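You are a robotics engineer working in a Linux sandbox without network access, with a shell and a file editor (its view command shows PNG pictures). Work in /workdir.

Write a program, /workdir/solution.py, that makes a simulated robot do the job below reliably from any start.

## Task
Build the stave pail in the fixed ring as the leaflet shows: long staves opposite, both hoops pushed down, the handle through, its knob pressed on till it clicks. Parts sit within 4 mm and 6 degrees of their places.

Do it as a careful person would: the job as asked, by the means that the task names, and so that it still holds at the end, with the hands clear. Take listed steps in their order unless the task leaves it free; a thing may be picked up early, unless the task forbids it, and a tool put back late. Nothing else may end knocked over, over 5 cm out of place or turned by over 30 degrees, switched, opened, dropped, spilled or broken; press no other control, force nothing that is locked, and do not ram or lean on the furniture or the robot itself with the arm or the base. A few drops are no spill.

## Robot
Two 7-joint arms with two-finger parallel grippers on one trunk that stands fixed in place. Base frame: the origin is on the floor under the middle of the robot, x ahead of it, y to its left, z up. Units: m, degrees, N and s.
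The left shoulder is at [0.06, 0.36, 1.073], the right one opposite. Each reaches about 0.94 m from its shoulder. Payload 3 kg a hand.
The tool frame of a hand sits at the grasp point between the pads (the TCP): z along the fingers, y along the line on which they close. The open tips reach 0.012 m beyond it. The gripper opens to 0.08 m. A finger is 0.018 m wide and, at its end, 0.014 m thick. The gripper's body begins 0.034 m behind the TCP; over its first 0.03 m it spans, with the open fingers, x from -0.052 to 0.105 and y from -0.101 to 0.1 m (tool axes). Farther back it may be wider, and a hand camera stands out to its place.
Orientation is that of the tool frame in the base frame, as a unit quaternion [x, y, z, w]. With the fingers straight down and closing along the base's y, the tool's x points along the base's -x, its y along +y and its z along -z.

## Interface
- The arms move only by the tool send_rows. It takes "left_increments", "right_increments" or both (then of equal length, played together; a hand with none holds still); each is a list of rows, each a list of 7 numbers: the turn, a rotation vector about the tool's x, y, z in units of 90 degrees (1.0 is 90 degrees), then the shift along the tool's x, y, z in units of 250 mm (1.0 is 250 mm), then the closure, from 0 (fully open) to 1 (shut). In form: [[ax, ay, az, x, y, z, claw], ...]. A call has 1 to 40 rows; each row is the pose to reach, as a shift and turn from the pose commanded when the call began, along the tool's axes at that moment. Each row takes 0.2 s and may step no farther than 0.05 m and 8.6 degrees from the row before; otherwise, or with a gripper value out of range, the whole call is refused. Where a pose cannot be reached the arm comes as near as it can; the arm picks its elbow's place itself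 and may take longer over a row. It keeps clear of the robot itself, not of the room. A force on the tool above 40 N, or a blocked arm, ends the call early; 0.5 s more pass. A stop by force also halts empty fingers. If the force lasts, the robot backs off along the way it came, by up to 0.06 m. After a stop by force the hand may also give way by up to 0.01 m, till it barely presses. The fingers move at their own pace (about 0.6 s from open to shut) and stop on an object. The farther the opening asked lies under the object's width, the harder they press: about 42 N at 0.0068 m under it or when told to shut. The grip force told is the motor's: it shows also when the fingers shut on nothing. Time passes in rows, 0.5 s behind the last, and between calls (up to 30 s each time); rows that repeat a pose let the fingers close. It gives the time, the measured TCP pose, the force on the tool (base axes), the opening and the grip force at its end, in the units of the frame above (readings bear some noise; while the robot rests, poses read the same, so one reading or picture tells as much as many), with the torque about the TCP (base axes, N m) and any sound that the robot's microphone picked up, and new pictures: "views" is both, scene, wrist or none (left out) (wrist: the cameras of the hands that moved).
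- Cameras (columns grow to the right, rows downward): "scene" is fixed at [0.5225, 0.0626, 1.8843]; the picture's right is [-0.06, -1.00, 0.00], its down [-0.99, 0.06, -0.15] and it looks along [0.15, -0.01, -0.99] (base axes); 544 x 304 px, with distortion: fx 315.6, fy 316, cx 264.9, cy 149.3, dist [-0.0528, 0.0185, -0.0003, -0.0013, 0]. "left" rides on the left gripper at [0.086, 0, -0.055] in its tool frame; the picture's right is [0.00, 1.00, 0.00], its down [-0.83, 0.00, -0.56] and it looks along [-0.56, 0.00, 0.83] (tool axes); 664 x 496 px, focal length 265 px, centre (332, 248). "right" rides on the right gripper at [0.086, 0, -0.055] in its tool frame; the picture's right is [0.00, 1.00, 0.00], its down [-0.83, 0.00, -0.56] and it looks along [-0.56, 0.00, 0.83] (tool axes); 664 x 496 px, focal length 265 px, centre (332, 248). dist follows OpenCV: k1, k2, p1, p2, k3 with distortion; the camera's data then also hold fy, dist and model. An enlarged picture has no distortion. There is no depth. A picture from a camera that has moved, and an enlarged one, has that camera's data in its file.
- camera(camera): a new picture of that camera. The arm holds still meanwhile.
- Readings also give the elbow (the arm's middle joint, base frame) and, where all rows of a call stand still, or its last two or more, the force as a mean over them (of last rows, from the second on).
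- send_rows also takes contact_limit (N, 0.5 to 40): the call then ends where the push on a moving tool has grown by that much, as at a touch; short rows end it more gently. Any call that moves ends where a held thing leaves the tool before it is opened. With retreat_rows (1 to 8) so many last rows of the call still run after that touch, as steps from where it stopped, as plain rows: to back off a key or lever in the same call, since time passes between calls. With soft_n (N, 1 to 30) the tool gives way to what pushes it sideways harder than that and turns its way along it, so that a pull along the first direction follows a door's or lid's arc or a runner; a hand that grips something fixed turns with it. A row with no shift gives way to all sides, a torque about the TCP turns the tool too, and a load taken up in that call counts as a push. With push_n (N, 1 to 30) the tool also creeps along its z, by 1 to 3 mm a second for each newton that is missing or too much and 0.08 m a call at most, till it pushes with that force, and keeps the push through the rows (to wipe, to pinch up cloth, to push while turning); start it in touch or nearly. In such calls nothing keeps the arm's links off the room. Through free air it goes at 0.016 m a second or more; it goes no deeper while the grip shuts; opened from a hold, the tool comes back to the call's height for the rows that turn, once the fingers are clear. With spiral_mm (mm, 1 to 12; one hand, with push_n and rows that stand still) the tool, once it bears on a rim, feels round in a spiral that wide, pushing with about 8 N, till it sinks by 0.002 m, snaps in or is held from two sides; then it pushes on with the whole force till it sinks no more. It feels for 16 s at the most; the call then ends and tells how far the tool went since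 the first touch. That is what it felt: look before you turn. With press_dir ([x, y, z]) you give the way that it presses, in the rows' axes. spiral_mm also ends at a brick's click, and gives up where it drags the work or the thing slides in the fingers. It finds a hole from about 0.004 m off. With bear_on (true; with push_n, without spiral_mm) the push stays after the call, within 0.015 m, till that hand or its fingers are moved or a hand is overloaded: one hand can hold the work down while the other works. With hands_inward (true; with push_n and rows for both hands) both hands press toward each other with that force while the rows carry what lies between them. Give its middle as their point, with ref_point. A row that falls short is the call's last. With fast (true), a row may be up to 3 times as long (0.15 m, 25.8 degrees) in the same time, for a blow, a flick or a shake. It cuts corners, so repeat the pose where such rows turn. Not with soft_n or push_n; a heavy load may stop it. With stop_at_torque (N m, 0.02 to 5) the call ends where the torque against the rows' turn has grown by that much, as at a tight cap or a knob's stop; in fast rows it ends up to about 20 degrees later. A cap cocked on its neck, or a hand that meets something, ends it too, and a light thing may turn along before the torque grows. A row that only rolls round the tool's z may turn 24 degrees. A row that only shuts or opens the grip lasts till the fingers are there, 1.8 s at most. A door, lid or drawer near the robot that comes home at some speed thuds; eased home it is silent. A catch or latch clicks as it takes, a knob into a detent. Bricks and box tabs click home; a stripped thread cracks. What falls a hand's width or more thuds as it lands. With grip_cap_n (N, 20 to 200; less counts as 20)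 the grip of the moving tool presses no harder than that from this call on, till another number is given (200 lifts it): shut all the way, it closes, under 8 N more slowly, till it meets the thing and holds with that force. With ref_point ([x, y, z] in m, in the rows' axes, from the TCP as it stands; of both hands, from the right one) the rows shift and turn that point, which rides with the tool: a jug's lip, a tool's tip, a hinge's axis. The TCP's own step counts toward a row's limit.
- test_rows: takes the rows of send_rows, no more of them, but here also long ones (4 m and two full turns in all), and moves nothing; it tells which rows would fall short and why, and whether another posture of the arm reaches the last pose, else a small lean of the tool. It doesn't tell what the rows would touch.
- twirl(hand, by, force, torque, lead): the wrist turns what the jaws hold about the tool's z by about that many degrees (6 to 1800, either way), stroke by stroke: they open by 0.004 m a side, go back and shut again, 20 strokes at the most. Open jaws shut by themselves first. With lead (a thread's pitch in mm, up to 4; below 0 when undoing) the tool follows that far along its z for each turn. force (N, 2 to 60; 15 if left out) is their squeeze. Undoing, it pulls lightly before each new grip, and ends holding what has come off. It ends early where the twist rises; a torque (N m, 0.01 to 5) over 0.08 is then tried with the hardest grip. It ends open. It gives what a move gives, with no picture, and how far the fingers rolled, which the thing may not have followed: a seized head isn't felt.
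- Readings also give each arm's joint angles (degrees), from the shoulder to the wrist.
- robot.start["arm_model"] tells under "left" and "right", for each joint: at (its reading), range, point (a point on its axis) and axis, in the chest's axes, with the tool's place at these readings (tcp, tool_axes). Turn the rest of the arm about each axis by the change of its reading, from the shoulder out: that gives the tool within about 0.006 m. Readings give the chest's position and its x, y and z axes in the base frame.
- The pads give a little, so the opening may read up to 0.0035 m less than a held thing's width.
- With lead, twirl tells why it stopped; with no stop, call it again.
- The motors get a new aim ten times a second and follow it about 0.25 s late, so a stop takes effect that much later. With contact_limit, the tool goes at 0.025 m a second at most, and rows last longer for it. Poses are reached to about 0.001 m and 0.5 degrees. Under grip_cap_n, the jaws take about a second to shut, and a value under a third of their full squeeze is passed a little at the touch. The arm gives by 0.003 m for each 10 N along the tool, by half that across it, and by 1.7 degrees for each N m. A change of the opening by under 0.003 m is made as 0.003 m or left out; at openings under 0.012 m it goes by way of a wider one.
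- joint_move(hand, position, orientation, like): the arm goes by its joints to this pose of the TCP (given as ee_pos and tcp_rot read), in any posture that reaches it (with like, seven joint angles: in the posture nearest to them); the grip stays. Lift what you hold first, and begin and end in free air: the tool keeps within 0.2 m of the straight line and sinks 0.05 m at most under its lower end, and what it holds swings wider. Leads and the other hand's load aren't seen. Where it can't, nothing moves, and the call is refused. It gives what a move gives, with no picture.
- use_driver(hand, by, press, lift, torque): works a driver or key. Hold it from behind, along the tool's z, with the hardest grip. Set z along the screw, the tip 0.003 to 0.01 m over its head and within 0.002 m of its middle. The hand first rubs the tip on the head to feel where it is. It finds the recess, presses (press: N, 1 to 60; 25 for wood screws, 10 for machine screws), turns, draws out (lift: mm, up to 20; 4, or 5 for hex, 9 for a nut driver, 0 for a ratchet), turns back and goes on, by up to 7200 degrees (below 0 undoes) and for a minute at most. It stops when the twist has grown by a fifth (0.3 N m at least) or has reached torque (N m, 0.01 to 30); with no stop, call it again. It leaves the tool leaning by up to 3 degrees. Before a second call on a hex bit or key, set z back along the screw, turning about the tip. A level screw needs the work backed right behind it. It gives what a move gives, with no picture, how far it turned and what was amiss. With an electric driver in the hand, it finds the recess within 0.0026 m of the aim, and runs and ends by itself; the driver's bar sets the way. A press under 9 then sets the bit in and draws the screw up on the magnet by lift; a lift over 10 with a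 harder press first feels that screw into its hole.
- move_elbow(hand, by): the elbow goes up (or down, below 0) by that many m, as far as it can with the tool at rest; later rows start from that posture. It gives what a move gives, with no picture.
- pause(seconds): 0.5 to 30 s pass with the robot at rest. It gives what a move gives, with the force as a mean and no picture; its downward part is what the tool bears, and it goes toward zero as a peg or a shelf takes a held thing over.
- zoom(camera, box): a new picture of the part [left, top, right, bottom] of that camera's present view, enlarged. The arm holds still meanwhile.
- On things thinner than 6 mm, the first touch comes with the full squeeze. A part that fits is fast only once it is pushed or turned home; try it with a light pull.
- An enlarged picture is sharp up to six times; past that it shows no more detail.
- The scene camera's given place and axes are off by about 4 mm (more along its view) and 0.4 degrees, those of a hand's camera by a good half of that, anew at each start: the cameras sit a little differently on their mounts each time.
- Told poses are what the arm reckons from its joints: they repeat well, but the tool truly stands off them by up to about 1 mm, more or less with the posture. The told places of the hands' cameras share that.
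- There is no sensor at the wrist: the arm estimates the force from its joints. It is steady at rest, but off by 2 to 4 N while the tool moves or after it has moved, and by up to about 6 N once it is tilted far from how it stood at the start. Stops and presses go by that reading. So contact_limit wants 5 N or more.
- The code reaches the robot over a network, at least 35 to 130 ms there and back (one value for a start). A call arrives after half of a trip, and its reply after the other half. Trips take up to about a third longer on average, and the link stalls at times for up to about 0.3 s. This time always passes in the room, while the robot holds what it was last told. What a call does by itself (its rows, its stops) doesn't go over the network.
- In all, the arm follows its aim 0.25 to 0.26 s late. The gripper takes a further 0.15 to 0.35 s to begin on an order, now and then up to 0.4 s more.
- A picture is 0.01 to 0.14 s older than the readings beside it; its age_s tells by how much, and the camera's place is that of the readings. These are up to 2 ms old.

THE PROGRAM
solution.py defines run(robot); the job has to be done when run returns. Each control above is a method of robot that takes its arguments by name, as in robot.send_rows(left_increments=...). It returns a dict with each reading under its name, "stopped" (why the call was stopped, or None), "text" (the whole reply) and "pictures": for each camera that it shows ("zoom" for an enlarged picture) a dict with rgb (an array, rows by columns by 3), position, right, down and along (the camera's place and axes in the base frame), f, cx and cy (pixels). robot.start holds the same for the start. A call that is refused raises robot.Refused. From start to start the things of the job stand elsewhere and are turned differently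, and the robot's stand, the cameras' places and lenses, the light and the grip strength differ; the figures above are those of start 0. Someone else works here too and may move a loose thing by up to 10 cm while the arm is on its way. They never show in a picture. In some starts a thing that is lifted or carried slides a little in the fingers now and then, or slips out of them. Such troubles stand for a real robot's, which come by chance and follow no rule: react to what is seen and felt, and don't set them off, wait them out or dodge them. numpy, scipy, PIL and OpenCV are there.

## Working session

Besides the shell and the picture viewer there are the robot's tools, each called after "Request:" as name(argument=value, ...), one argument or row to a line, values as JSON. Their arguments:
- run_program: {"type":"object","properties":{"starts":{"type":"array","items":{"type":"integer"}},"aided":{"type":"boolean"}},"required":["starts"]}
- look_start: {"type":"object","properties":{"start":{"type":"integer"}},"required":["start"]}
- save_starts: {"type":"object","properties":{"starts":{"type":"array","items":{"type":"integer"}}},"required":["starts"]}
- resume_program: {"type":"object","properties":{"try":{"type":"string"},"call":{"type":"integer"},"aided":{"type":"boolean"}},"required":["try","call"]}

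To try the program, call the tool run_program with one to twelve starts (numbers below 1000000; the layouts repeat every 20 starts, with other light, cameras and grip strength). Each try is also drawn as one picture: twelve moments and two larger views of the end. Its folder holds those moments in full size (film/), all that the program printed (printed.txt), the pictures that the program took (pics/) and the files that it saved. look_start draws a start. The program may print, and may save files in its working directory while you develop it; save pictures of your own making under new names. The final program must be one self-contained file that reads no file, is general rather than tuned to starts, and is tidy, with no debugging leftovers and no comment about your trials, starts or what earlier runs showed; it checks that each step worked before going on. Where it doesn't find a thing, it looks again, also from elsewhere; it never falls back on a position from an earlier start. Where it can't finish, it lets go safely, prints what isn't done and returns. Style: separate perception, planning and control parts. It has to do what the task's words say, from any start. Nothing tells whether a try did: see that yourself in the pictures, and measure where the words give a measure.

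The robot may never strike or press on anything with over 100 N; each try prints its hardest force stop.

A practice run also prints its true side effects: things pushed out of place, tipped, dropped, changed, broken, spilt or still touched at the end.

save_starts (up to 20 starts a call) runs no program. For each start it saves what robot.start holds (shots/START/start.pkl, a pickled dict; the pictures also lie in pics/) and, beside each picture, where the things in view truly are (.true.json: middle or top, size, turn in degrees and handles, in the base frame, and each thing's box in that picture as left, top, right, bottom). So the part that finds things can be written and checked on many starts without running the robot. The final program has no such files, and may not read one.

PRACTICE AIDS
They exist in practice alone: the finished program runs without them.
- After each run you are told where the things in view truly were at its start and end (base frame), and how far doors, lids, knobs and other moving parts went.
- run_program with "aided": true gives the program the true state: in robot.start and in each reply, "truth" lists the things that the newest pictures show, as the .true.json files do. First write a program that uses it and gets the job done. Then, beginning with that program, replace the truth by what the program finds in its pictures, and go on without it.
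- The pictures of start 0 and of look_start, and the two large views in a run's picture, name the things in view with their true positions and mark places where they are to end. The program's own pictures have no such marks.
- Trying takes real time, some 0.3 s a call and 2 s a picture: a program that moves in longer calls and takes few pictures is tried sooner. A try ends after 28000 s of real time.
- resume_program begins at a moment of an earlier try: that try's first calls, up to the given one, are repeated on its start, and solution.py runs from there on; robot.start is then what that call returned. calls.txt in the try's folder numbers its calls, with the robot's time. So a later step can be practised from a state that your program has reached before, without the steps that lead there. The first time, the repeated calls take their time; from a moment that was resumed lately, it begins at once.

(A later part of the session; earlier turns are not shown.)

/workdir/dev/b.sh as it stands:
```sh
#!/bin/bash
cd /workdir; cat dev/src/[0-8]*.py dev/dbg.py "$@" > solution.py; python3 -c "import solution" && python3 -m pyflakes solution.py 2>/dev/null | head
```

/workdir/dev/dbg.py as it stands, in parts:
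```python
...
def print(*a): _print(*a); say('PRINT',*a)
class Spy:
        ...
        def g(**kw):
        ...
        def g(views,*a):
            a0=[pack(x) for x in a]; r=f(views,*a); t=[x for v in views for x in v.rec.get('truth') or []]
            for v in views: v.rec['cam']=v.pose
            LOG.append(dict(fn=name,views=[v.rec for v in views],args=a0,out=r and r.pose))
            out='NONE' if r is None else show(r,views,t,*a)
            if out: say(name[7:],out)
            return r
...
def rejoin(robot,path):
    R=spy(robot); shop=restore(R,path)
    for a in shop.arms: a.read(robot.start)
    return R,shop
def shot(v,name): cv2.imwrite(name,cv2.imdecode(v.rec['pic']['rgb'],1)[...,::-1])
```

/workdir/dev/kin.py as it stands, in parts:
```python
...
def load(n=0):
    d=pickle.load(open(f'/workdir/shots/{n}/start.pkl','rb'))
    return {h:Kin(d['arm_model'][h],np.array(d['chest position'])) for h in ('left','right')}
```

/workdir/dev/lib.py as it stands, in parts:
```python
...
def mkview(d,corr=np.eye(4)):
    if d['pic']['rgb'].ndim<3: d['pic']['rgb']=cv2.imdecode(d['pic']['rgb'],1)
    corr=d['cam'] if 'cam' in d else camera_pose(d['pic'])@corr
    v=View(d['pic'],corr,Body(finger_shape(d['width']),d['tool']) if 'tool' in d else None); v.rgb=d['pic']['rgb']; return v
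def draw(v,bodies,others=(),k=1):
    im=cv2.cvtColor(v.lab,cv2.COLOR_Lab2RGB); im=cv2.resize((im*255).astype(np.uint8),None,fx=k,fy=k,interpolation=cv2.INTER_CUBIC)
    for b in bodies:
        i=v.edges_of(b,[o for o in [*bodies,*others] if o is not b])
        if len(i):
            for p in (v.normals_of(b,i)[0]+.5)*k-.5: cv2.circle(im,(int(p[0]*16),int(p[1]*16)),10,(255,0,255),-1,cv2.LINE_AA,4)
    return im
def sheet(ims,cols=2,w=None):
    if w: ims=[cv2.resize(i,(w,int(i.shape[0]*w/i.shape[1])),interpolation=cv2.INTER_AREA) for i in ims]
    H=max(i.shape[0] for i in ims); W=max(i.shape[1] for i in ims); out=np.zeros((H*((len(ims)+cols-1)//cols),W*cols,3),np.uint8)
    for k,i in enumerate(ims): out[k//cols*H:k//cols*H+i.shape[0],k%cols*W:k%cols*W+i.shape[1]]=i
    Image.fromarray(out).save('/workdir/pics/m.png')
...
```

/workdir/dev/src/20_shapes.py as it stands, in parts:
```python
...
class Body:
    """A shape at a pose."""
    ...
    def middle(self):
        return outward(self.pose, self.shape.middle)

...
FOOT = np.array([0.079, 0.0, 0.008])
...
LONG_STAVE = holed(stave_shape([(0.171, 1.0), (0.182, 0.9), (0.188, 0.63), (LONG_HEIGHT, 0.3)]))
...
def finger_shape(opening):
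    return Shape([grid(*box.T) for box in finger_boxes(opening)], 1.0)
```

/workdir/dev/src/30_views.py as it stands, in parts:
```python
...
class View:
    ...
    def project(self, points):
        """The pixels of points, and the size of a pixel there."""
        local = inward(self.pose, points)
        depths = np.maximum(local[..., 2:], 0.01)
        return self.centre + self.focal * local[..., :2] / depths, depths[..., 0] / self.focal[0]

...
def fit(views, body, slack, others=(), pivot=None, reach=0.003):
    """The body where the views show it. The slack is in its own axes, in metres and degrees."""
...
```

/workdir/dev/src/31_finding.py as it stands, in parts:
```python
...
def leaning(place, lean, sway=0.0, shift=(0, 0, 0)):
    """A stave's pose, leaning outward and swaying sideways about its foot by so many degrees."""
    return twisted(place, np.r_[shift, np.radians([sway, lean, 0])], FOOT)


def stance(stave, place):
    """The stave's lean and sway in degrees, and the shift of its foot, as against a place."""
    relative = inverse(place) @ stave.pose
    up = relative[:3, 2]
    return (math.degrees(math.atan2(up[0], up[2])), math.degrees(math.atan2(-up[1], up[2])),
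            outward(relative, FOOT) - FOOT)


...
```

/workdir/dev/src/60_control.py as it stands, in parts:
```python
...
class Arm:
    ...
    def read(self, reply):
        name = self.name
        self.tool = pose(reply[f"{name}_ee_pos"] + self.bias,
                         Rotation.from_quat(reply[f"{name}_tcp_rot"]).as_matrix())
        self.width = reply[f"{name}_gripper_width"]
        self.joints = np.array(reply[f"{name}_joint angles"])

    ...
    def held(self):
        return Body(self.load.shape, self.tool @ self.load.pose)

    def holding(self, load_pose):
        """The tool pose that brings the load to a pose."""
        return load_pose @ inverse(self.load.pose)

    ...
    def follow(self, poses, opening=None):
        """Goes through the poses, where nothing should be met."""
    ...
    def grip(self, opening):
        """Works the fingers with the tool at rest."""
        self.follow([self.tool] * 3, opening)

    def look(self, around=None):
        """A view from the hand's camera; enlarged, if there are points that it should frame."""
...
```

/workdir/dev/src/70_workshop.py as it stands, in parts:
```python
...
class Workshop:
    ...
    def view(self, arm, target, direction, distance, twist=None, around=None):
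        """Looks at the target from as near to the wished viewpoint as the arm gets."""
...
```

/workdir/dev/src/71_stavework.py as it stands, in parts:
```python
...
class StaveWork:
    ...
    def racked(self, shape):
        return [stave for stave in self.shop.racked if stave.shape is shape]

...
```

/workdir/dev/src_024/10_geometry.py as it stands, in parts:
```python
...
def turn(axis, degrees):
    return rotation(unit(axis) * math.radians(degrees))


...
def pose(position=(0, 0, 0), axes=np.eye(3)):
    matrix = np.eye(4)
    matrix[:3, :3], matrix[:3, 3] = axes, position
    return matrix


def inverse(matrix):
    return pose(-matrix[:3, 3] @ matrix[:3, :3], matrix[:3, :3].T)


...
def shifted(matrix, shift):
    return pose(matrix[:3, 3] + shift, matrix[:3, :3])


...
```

```bash
cd /workdir; rm -f pics/m.png; cat > /tmp/a.py <<'EOF'
exec(open('/workdir/dev/lib.py').read())
recs,P=pickle.load(open('/workdir/runs/037_start1/v.pkl','rb'))
vs=[mkview(r) for r in recs]; b=fit(vs,Body(LONG_STAVE,P),[.003,.003,.003,.3,.3,1],pivot=FOOT)
print(stance(b,P),[v.project(b.middle[None])[1] for v in vs])
sheet([v.rgb for v in vs]+[draw(v,[b]) for v in vs],3,600)
EOF
python3 /tmp/a.py
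```

```text
(0.10301441596990847, -0.035804989952006705, array([0., 0., 0.])) [array([0.]), array([0.]), array([0.])]
```

View /workdir/pics/m.png

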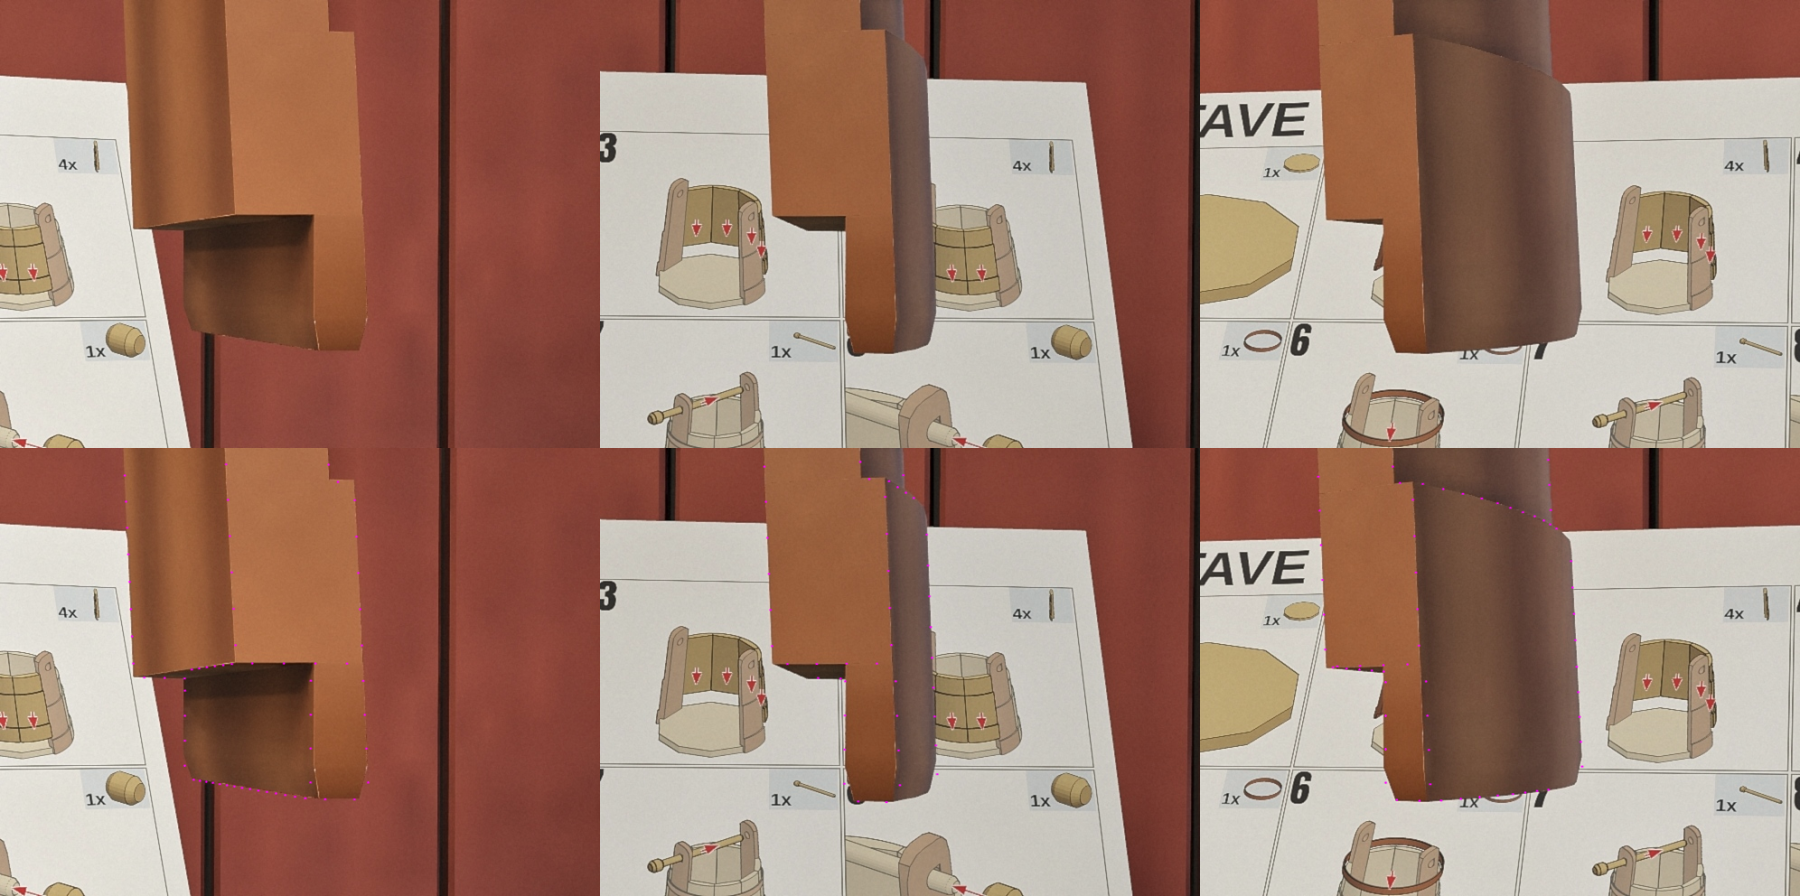

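```bash
cd /workdir; cat > dev/e5.py <<'EOF'
TRIALS=[(-.5,0,0),(0,0,0),(0,0,1),(0,.4,0),(0,-.4,0),(0.4,0,0),(0.4,0,1),(0.8,0,0),(0.8,0.4,0),(0.8,0,1),(1.2,0,0)]
def run(robot):
    R,shop=rejoin(robot,'/workdir/runs/028_start1/state_0.pkl'); a,l=shop.right,shop.left
    st=min([s for s in shop.racked if s.shape is LONG_STAVE],key=lambda s:s.middle[1]); shop.racked.remove(st)
    a.opening=0; P=shop.pail@pose(axes=turn(Z,-90)); b=Body(LONG_STAVE,shifted(P,[0,-.001,.001])); a.load=Body(LONG_STAVE,inverse(a.tool)@b.pose)
    shop.view(l,b.middle,[-1,.15,.45],0.27,0)
    def meas(b):
        v=l.look(np.r_[b.cloud,shop.base[1].cloud]); hand=Body(finger_shape(a.width),a.tool)
        bo=fit([v],shop.base[1],[0.001,.002,0.0003,0,0,1],[shop.base[0],b])
        b=fit([v],b,[.002,.0003,.001,.3,2,1],[*shop.base,hand],FOOT); b=fit([v],b,[.001,.0003,.001,.3,1,1],[*shop.base,hand],FOOT,.001); le,sw,f=stance(b,P)
        return b,'lean %5.2f foot %5.2f h %5.2f bot %5.2f'%(le,f[0]*1e3,f[2]*1e3,(shop.pail[1,3]-bo.pose[1,3])*1e3)
    for f,lean,h in TRIALS:
        for k in range(2):
            b,s=meas(b); a.load=Body(LONG_STAVE,inverse(a.tool)@b.pose); le,sw,f0=stance(b,P)
            G=a.holding(leaning(P,lean,sw,(f/1e3,f0[1],(h+(k==0)*1)/1e3))); G=pose(G[:3,3],G[:3,:3]); a.follow([G]*3); b=a.held()
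        b,s=meas(b); a.grip(.072); R.pause(seconds=1); b,s2=meas(b)
        print((f,lean,h),s,'->',s2)
        if any(t['tilt']>20 for t in R.truth if 'stave' in t['name']): break
        a.follow([a.holding(b.pose)]*3); a.grip(0)
EOF
dev/b.sh dev/e5.py
```

```text
(no output)
```

Request:
resume_program(
  try="028_start1",
  call=110,
  aided=true,
)

```text
start 1: the program ran to its end; ended at 158 s after 13 calls; force stops 0; side effects: none; picture: runs/038_start1/film.png
truly, at the start (base frame, m): long stave middle [0.854, -0.263, 0.843], turned -180.0 degrees; short stave middle [0.785, -0.18, 0.81], turned -180.0 degrees; short stave middle [0.785, -0.097, 0.81], turned -180.0 degrees; short stave middle [0.717, -0.263, 0.81], turned -180.0 degrees; short stave middle [0.717, -0.18, 0.81], turned -180.0 degrees; long stave middle [0.854, -0.097, 0.843], turned -180.0 degrees; short stave middle [0.717, -0.097, 0.81], turned -180.0 degrees; short stave middle [0.649, -0.263, 0.81], turned -180.0 degrees; short stave middle [0.649, -0.18, 0.81], turned -180.0 degrees; short stave middle [0.649, -0.097, 0.81], turned -180.0 degrees; broad hoop middle [0.87, 0.335, 0.749], turned -90.0 degrees; narrow hoop middle [0.688, 0.414, 0.746], turned -86.0 degrees; pail handle middle [0.644, 0.134, 0.758], turned 0.0 degrees; handle knob middle [0.671, 0.014, 0.75], turned -19.0 degrees; pail bottom middle [0.81, 0.1, 0.761], turned -90.0 degrees
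truly, at the end (base frame, m): long stave middle [0.81, 0.12, 0.776], turned -90.0 degrees; short stave middle [0.785, -0.18, 0.81], turned -180.0 degrees; short stave middle [0.785, -0.097, 0.81], turned -180.0 degrees; short stave middle [0.717, -0.263, 0.81], turned -180.0 degrees; short stave middle [0.717, -0.18, 0.81], turned -180.0 degrees; long stave middle [0.854, -0.097, 0.843], turned -180.0 degrees; short stave middle [0.717, -0.097, 0.81], turned -180.0 degrees; short stave middle [0.649, -0.263, 0.81], turned -180.0 degrees; short stave middle [0.649, -0.18, 0.81], turned -180.0 degrees; short stave middle [0.649, -0.097, 0.81], turned -180.0 degrees; broad hoop middle [0.87, 0.335, 0.749], turned -90.0 degrees; narrow hoop middle [0.688, 0.414, 0.746], turned -86.0 degrees; pail handle middle [0.644, 0.134, 0.758], turned 0.0 degrees; handle knob middle [0.671, 0.014, 0.75], turned -19.0 degrees; pail bottom middle [0.81, 0.102, 0.761], turned -90.0 degrees; leaflet middle [1.095, 0.192, 0.873], turned -84.0 degrees
(-0.5, 0, 0) lean -0.15 foot -0.14 h -0.05 bot -0.17 -> lean -0.25 foot -0.24 h -0.11 bot -1.63
```

```bash
cd /workdir; cat > /tmp/a.py <<'EOF'
exec(open('/workdir/dev/lib.py').read())
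for run in ('024_start1','028_start1'):
    L=pickle.load(open(f'/workdir/runs/{run}/log.pkl','rb'))
    for e in L:
        v=e['views'][-1]
        if e['fn']=='refind_held' and v['call']<150:
            T=v['tool']; g=inverse(e['out']); t=[x for x in v['truth'] if 'long' in x['name']]; t=min(t,key=lambda x:np.linalg.norm(np.array(x['centre'])-T[:3,3]))
            print(run,v['call'],T[:3,3]*1e3,T[:3,2],T[:3,1],'grip',g[:3,3]*1e3,v['width'],t['centre'],t['tilt'],t['yaw'])
EOF
python3 /tmp/a.py; grep -n "def let_go" -A22 dev/src_024/7*stave* | head -60; sed -n 104,116p runs/024_start1/calls.txt
```

```text
024_start1 100 [ 859.25 -263.29  963.64] [ 0.57  0.   -0.82] [-0.  1. -0.] grip [ 67.87   0.43 165.69] 0.0432 [0.855, -0.263, 0.893] 0 -180.0
024_start1 105 [810.55  30.41 965.44] [-0.01  0.57 -0.82] [-1.    0.    0.01] grip [ 69.44   0.83 165.89] 0.043 [0.809, 0.028, 0.895] 0 -90.0
024_start1 107 [810.15  29.21 954.24] [ 0.    0.57 -0.82] [-1.    0.01  0.  ] grip [ 69.52   0.81 165.97] 0.043 [0.809, 0.026, 0.884] 0 -91.0
024_start1 132 [859.3 -97.2 964.4] [ 0.92  0.   -0.39] [ 0.01 -1.    0.  ] grip [ 66.7    0.82 165.28] 0.0427 [0.854, -0.097, 0.893] 0 -180.0
024_start1 139 [809.7 167.1 964.8] [ 0.01 -0.92 -0.39] [-1.   -0.   -0.01] grip [ 66.97   0.63 163.38] 0.0427 [0.81, 0.172, 0.894] 1 90.0
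024_start1 141 [809.7 167.1 951.4] [ 0.01 -0.92 -0.4 ] [-1.   -0.01  0.  ] grip [ 66.8    0.31 161.71] 0.0427 [0.81, 0.172, 0.881] 1 90.0
024_start1 147 [809.9 166.9 947.4] [ 0.   -0.92 -0.39] [-1.   -0.01  0.01] grip [ 66.56   0.25 162.88] 0.0427 [0.81, 0.172, 0.876] 0 90.0
028_start1 99 [ 860.04 -263.16  976.1 ] [ 0.57  0.01 -0.82] [-0.01  1.    0.  ] grip [ 66.36   0.12 168.07] 0.0432 [0.853, -0.263, 0.903] 0 180.0
028_start1 104 [809.64  32.64 968.2 ] [ 0.    0.57 -0.82] [-1. -0. -0.] grip [ 67.71   0.75 167.57] 0.0432 [0.809, 0.027, 0.895] 1 -91.0
028_start1 106 [810.74  30.64 956.6 ] [-0.01  0.57 -0.82] [-1.   -0.01  0.  ] grip [ 67.97   0.82 167.55] 0.0432 [0.81, 0.026, 0.884] 0 -90.0
142:    def let_go(self, arm, place, seated):
143-        stave = Body(arm.load.shape, arm.tool @ arm.load.pose)
144-        arm.load = None
145-        if stave.shape is LONG_STAVE:
146-            arm.grip(EDGE_OPENING)
147-        elif stance(stave, place)[0] > -3:
148-            arm.grip(LET_GO_OPENING)
149-        else:
150-            nudge = plan_nudge(arm.kinematics, place, arm.tool[:3, :3], seated)
151-            arm.grip(LET_GO_OPENING)
152-            arm.follow(line(arm.tool, nudge, 0.003, 2) + [nudge], 0.024)
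153-        arm.move(backed(arm.tool, 0.025), 0.008)
154-
155-
104 144.5 s send_rows
105 144.5 s zoom
106 145.7 s send_rows
107 145.7 s zoom
108 146.9 s send_rows
109 147.8 s send_rows
110 148.7 s send_rows
111 151.5 s send_rows
112 153.2 s send_rows
113 154.6 s send_rows
114 154.6 s zoom
115 155.0 s camera
116 159.2 s send_rows
```

```bash
cd /workdir; cat > dev/e5.py <<'EOF'
def run(robot):
    R,shop=rejoin(robot,'/workdir/runs/028_start1/state_0.pkl'); a,l=shop.right,shop.left
    st=min([s for s in shop.racked if s.shape is LONG_STAVE],key=lambda s:s.middle[1]); shop.racked.remove(st)
    a.opening=0; P=shop.pail@pose(axes=turn(Z,-90)); b=Body(LONG_STAVE,shifted(P,[0,-.001,.001])); a.load=Body(LONG_STAVE,inverse(a.tool)@b.pose)
    shop.view(l,b.middle,[-1,.15,.45],0.27,0); n=[0]
    def meas(b):
        v=l.look(np.r_[b.cloud,shop.base[1].cloud]); hand=Body(finger_shape(a.width),a.tool); shot(v,'s%d.png'%n[0]); n[0]+=1
        bo=fit([v],shop.base[1],[0.001,.002,0.0003,0,0,1],[shop.base[0],b])
        b=fit([v],b,[.002,.0003,.001,.3,2,1],[*shop.base,hand],FOOT,.006); b=fit([v],b,[.001,.0003,.001,.3,1,1],[*shop.base,hand],FOOT,.001); le,sw,f=stance(b,P)
        t=min((x for x in R.truth if x['name']=='long stave'),key=lambda x:abs(x['centre'][1]-.05))
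        return b,'lean %5.2f sw %5.2f foot %5.2f h %5.2f bot %5.2f'%(le,sw,f[0]*1e3,f[2]*1e3,(shop.pail[1,3]-bo.pose[1,3])*1e3)+' %s %s %s w%.1f %s %s'%(t['centre'],t['tilt'],t['yaw'],a.width*1e3,R.last['right_wrist_force'],R.last['right_torque'])
    f,lean,h=0,0,0
    for k in range(2):
        b,s=meas(b); print(s); a.load=Body(LONG_STAVE,inverse(a.tool)@b.pose); le,sw,f0=stance(b,P)
        G=a.holding(leaning(P,lean,sw,(f/1e3,f0[1],(h+(k==0)*1)/1e3))); a.follow([G]*3); b=a.held()
    b,s=meas(b); print(s)
    for o in (.040,.0432,.0465,.05,.055,.072):
        a.grip(o); b,s=meas(b); print(o,s)
EOF
dev/b.sh dev/e5.py
```

```text
(no output)
```

Request:
resume_program(
  try="028_start1",
  call=110,
  aided=true,
)

```text
start 1: the program ran to its end; ended at 164 s after 22 calls; force stops 0; side effects: none; picture: runs/039_start1/film.png
truly, at the start (base frame, m): long stave middle [0.854, -0.263, 0.843], turned -180.0 degrees; short stave middle [0.785, -0.18, 0.81], turned -180.0 degrees; short stave middle [0.785, -0.097, 0.81], turned -180.0 degrees; short stave middle [0.717, -0.263, 0.81], turned -180.0 degrees; short stave middle [0.717, -0.18, 0.81], turned -180.0 degrees; long stave middle [0.854, -0.097, 0.843], turned -180.0 degrees; short stave middle [0.717, -0.097, 0.81], turned -180.0 degrees; short stave middle [0.649, -0.263, 0.81], turned -180.0 degrees; short stave middle [0.649, -0.18, 0.81], turned -180.0 degrees; short stave middle [0.649, -0.097, 0.81], turned -180.0 degrees; broad hoop middle [0.87, 0.335, 0.749], turned -90.0 degrees; narrow hoop middle [0.688, 0.414, 0.746], turned -86.0 degrees; pail handle middle [0.644, 0.134, 0.758], turned 0.0 degrees; handle knob middle [0.671, 0.014, 0.75], turned -19.0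 degrees; pail bottom middle [0.81, 0.1, 0.761], turned -90.0 degrees
truly, at the end (base frame, m): long stave middle [0.81, 0.031, 0.85], turned -91.0 degrees; short stave middle [0.785, -0.18, 0.81], turned -180.0 degrees; short stave middle [0.785, -0.097, 0.81], turned -180.0 degrees; short stave middle [0.717, -0.263, 0.81], turned -180.0 degrees; short stave middle [0.717, -0.18, 0.81], turned -180.0 degrees; long stave middle [0.854, -0.097, 0.843], turned -180.0 degrees; short stave middle [0.717, -0.097, 0.81], turned -180.0 degrees; short stave middle [0.649, -0.263, 0.81], turned -180.0 degrees; short stave middle [0.649, -0.18, 0.81], turned -180.0 degrees; short stave middle [0.649, -0.097, 0.81], turned -180.0 degrees; broad hoop middle [0.87, 0.335, 0.749], turned -90.0 degrees; narrow hoop middle [0.688, 0.414, 0.746], turned -86.0 degrees; pail handle middle [0.644, 0.134, 0.758], turned 0.0 degrees; handle knob middle [0.671, 0.014, 0.75], turned -19.0 degrees; pail bottom middle [0.81, 0.1, 0.761], turned -90.0 degrees; leaflet middle [1.095, 0.192, 0.873], turned -84.0 degrees
lean  0.54 sw -0.06 foot  0.40 h  1.04 bot -0.11 [0.81, 0.027, 0.851] 0 -90.0 w43.2 [-0.6, 0.9, 1.3] [-0.2, -0.19, -0.12]
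lean -0.03 sw -0.15 foot  0.20 h  0.60 bot -0.10 [0.81, 0.028, 0.851] 0 -90.0 w43.2 [0.1, 0.6, 1.0] [-0.24, -0.25, -0.12]
lean -0.04 sw -0.11 foot  0.29 h -0.03 bot -0.11 [0.81, 0.028, 0.85] 0 -90.0 w43.2 [0.1, 0.7, 0.6] [-0.25, -0.19, -0.06]
0.04 lean -0.06 sw -0.08 foot  0.29 h -0.06 bot -0.08 [0.81, 0.028, 0.85] 0 -90.0 w43.2 [0.0, 0.8, 0.4] [-0.23, -0.16, -0.06]
0.0432 lean -1.60 sw  0.11 foot  0.14 h  0.13 bot -0.08 [0.81, 0.03, 0.85] 2 -91.0 w42.7 [0.2, 0.8, 0.4] [-0.23, -0.16, -0.06]
0.0465 lean -1.77 sw  0.22 foot  0.08 h  0.15 bot -0.08 [0.81, 0.031, 0.85] 2 -91.0 w46.8 [0.1, 0.7, 0.4] [-0.24, -0.14, -0.04]
0.05 lean -1.76 sw  0.38 foot  0.03 h  0.33 bot -0.12 [0.81, 0.031, 0.85] 2 -91.0 w49.9 [0.2, 0.8, 0.4] [-0.25, -0.15, -0.04]
0.055 lean -1.76 sw  0.53 foot  0.04 h  0.35 bot -0.08 [0.81, 0.031, 0.85] 2 -91.0 w54.7 [-0.1, 0.8, 0.5] [-0.26, -0.17, -0.06]
0.072 lean -1.78 sw  0.68 foot  0.05 h  0.39 bot -0.09 [0.81, 0.031, 0.85] 2 -91.0 w71.8 [0.2, 0.8, 0.4] [-0.24, -0.14, -0.05]
```

```bash
cd /workdir; grep -h -E "\-> " runs/024_start1/dbg.txt | cut -c1-250 | tail -5; for r in 011 012 013 014 015 016 017; do echo == $r; cut -c1-330 runs/${r}_start1/printed.txt | grep -E "az" | tail -7; done
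```

```text
[115]    -> l-90 r72 z0 t0
[155]    -> l-90 r72 z0 t0 | l90 r72 z0 t0
[185]    -> l-91 r72 z0 t0 | l90 r72 z0 t0 | s-54 r73 z0 t0
[255]    -> l-92 r72 z0 t0 | s-18 r73 z0 t0 | l90 r73 z0 t0 | s-57 r74 z0 t0
[322]    -> l-92 r72 z0 t0 | s16 r73 z0 t0 | s-21 r74 z0 t0 | l90 r72 z0 t0 | s-57 r74 z0 t0
== 011
== 012
home s az126 r73.0 z0.755 t0 y126
f rs20 dr0.0 dt0.0 b0 w0.0091 s az124 r72.7 z0.755 t1 y126
f rs30 dr0.0 dt0.0 b0 w0.0091 s az124 r14.4 z0.761 t87 y126 | B [0.811, 0.099, 0.761] -90.0
== 013
end l az-90 r46.0 z0.753 t17 y-90 | l az92 r72.0 z0.755 t0 y90 | s az-163 r48.1 z0.764 t89 y-48
== 014
end l az-90 r96.0 z0.754 t16 y-90 | l az92 r72.0 z0.755 t0 y90 | s az-54 r73.8 z0.755 t0 y-55
== 015
end l az-92 r72.1 z0.755 t0 y-91 | l az94 r52.2 z0.753 t13 y90 | s az-135 r9.9 z0.761 t87 y-46
== 016
done l az-91 r72.0 z0.755 t0 y-92 | l az92 r72.0 z0.755 t0 y90 | s az-18 r72.7 z0.755 t0 y-18 | s az-55 r74.1 z0.755 t0 y-54
done l az-91 r72.0 z0.755 t0 y-92 | l az92 r72.0 z0.755 t0 y90 | s az54 r73.0 z0.755 t0 y54 | s az-18 r72.7 z0.755 t0 y-18 | s az-55 r74.1 z0.755 t0 y-54
done l az-91 r72.0 z0.755 t0 y-92 | l az92 r72.0 z0.755 t0 y90 | s az17 r73.4 z0.755 t0 y17 | s az54 r73.0 z0.755 t0 y54 | s az-19 r73.1 z0.755 t0 y-18 | s az-55 r74.1 z0.755 t0 y-54
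done l az-89 r73.0 z0.755 t0 y-89 | s az-125 r73.2 z0.755 t0 y-127 | l az92 r72.0 z0.755 t0 y90 | s az17 r73.4 z0.755 t0 y18 | s az54 r73.0 z0.755 t0 y54 | s az-18 r73.7 z0.755 t0 y-18 | s az-54 r74.4 z0.755 t0 y-54
done l az-89 r72.0 z0.755 t0 y-89 | s az125 r74.1 z0.755 t0 y126 | s az-125 r73.2 z0.755 t0 y-127 | l az89 r72.0 z0.755 t0 y89 | s az17 r73.4 z0.755 t0 y18 | s az53 r73.6 z0.755 t0 y53 | s az-18 r73.7 z0.755 t0 y-18 | s az-54 r74.4 z0.755 t0 y-54
done l az-89 r72.0 z0.755 t0 y-89 | s az-162 r72.7 z0.755 t0 y-162 | s az125 r74.1 z0.755 t0 y126 | s az-125 r73.2 z0.755 t0 y-127 | l az89 r72.0 z0.755 t0 y89 | s az17 r73.4 z0.755 t0 y18 | s az53 r73.6 z0.755 t0 y53 | s az-18 r73.7 z0.755 t0 y-18 | s az-54 r74.4 z0.755 t0 y-54
done l az-89 r72.0 z0.755 t0 y-89 | s az160 r73.4 z0.755 t0 y162 | s az-162 r72.7 z0.755 t0 y-162 | s az125 r74.1 z0.755 t0 y126 | s az-125 r73.2 z0.755 t0 y-127 | l az89 r72.0 z0.755 t0 y89 | s az17 r73.4 z0.755 t0 y18 | s az53 r73.6 z0.755 t0 y53 | s az-18 r73.7 z0.755 t0 y-18 | s az-54 r74.4 z0.755 t0 y-54
== 017
broad hoop l az-89 r73.0 z0.755 t0 y-89 | s az161 r73.1 z0.755 t0 y162 | s az-161 r73.1 z0.755 t0 y-162 | s az125 r73.2 z0.755 t0 y125 | s az-125 r73.2 z0.755 t0 y-126 | l az89 r72.0 z0.755 t0 y89 | s az17 r73.4 z0.755 t0 y18 | s az53 r73.6 z0.755 t0 y54 | s az-18 r73.7 z0.755 t0 y-18 | s az-54 r74.4 z0.755 t0 y-53 | broad hoop 
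narrow hoop l az-89 r72.0 z0.755 t0 y-89 | s az161 r73.1 z0.755 t0 y162 | s az-161 r73.1 z0.755 t0 y-162 | s az125 r73.2 z0.755 t0 y125 | s az-125 r74.1 z0.755 t0 y-126 | l az89 r72.0 z0.755 t0 y89 | s az17 r73.4 z0.755 t0 y18 | s az53 r73.6 z0.755 t0 y54 | s az-18 r73.7 z0.755 t0 y-18 | s az-54 r74.4 z0.755 t0 y-53 | broad hoop
```

```bash
cd /workdir; python3 - <<'EOF'
s=open('dev/e5.py').read()
i=s.index("    f,lean,h=0,0,0")
s=s[:i]+'''    b,s=meas(b); print(s); b,s=meas(b); print(s)
    a.grip(.072); b,s=meas(b); print('open',s)
    for f,lean,h in [(0,0,0),(.4,0,0),(.4,0,1),(.4,.5,1),(.4,-.5,0),(.4,-1,0),(.4,1,0)]:
        a.grip(0); b,s=meas(b); a.load=Body(LONG_STAVE,inverse(a.tool)@b.pose); le,sw,f0=stance(b,P)
        G=a.holding(leaning(P,lean,sw,(f/1e3,f0[1],h/1e3))); a.follow([shifted(G,.001*Z)]*2+[G]*2); b=a.held()
        b,s=meas(b); print((f,lean,h),s); a.grip(.072); b,s=meas(b); print('   open',s)
        if any(t['tilt']>20 for t in R.truth if 'stave' in t['name']): break
'''
open('dev/e6.py','w').write(s)
EOF
dev/b.sh dev/e6.py
```

```text
(no output)
```

Request:
resume_program(
  try="024_start1",
  call=111,
  aided=true,
)

```text
start 1: the program ran to its end; ended at 186 s after 39 calls; force stops 0; side effects: none; picture: runs/040_start1/film.png
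truly, at the start (base frame, m): long stave middle [0.854, -0.263, 0.843], turned -180.0 degrees; short stave middle [0.785, -0.18, 0.81], turned -180.0 degrees; short stave middle [0.785, -0.097, 0.81], turned -180.0 degrees; short stave middle [0.717, -0.263, 0.81], turned -180.0 degrees; short stave middle [0.717, -0.18, 0.81], turned -180.0 degrees; long stave middle [0.854, -0.097, 0.843], turned -180.0 degrees; short stave middle [0.717, -0.097, 0.81], turned -180.0 degrees; short stave middle [0.649, -0.263, 0.81], turned -180.0 degrees; short stave middle [0.649, -0.18, 0.81], turned -180.0 degrees; short stave middle [0.649, -0.097, 0.81], turned -180.0 degrees; broad hoop middle [0.87, 0.335, 0.749], turned -90.0 degrees; narrow hoop middle [0.688, 0.414, 0.746], turned -86.0 degrees; pail handle middle [0.644, 0.134, 0.758], turned 0.0 degrees; handle knob middle [0.671, 0.014, 0.75], turned -19.0 degrees; pail bottom middle [0.81, 0.1, 0.761], turned -90.0 degrees
truly, at the end (base frame, m): long stave middle [0.81, 0.121, 0.776], turned -90.0 degrees; short stave middle [0.785, -0.18, 0.81], turned -180.0 degrees; short stave middle [0.785, -0.097, 0.81], turned -180.0 degrees; short stave middle [0.717, -0.263, 0.81], turned -180.0 degrees; short stave middle [0.717, -0.18, 0.81], turned -180.0 degrees; long stave middle [0.854, -0.097, 0.843], turned -180.0 degrees; short stave middle [0.717, -0.097, 0.81], turned -180.0 degrees; short stave middle [0.649, -0.263, 0.81], turned -180.0 degrees; short stave middle [0.649, -0.18, 0.81], turned -180.0 degrees; short stave middle [0.649, -0.097, 0.81], turned -180.0 degrees; broad hoop middle [0.87, 0.335, 0.749], turned -90.0 degrees; narrow hoop middle [0.688, 0.414, 0.746], turned -86.0 degrees; pail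 handle middle [0.644, 0.134, 0.758], turned 0.0 degrees; handle knob middle [0.671, 0.014, 0.75], turned -19.0 degrees; pail bottom middle [0.81, 0.102, 0.761], turned -90.0 degrees; leaflet middle [1.095, 0.192, 0.873], turned -84.0 degrees
lean  0.19 sw  0.02 foot  0.39 h  1.82 bot -0.12 [0.809, 0.027, 0.852] 0 -90.0 w43.0 [1.2, 1.0, -0.5] [-0.12, -0.12, 0.06]
lean  0.20 sw  0.04 foot  0.38 h  1.83 bot -0.13 [0.809, 0.027, 0.852] 0 -90.0 w43.0 [1.2, 1.0, -0.5] [-0.12, -0.12, 0.06]
open lean  0.06 sw  0.13 foot  0.10 h -0.15 bot -0.18 [0.809, 0.029, 0.85] 1 -90.0 w72.0 [0.0, 1.2, 0.4] [-0.27, -0.26, -0.04]
(0, 0, 0) lean -0.14 sw  0.23 foot -0.22 h  0.81 bot -0.15 [0.809, 0.028, 0.851] 0 -90.0 w42.7 [0.3, 0.4, 0.9] [-0.17, -0.25, -0.05]
   open lean  0.08 sw  0.18 foot  0.07 h -0.02 bot -0.16 [0.81, 0.028, 0.85] 0 -90.0 w71.8 [-0.3, 0.1, 0.5] [-0.16, -0.2, -0.13]
(0.4, 0, 0) lean  0.01 sw  0.31 foot  0.07 h  0.23 bot -0.15 [0.81, 0.028, 0.85] 0 -90.0 w42.7 [-0.5, -0.2, -0.3] [-0.06, -0.15, -0.03]
   open lean  0.15 sw  0.34 foot  0.04 h -0.06 bot -0.13 [0.81, 0.028, 0.85] 0 -90.0 w71.8 [-0.4, 0.0, -0.1] [-0.11, -0.14, -0.01]
(0.4, 0, 1) lean  0.24 sw  0.37 foot  0.05 h  0.93 bot -0.35 [0.809, 0.028, 0.851] 0 -89.0 w42.7 [-0.5, 0.1, -0.7] [-0.1, -0.04, -0.07]
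   open lean -0.01 sw  0.41 foot -0.08 h -0.08 bot -0.29 [0.809, 0.028, 0.85] 0 -90.0 w71.8 [-0.6, -0.1, -0.2] [-0.11, -0.05, -0.08]
(0.4, 0.5, 1) lean  0.48 sw  0.80 foot  0.27 h  0.93 bot -0.29 [0.81, 0.027, 0.851] 1 -90.0 w42.7 [-0.6, 0.7, -0.5] [-0.22, -0.06, -0.11]
   open lean -0.25 sw  0.81 foot  0.07 h  0.10 bot -0.35 [0.811, 0.028, 0.85] 0 -90.0 w71.8 [-0.5, 0.4, 0.1] [-0.26, -0.07, -0.11]
(0.4, -0.5, 0) lean -0.11 sw  0.69 foot  0.06 h  0.14 bot -1.49 [0.811, 0.028, 0.85] 0 -90.0 w42.2 [0.8, 0.3, 1.3] [-0.24, 0.09, 0.0]
   open lean -0.29 sw  0.71 foot  3.13 h  0.08 bot -1.73 [0.81, 0.121, 0.776] 86 -90.0 w72.2 [0.6, 0.4, -0.3] [-0.16, -0.01, -0.01]
```

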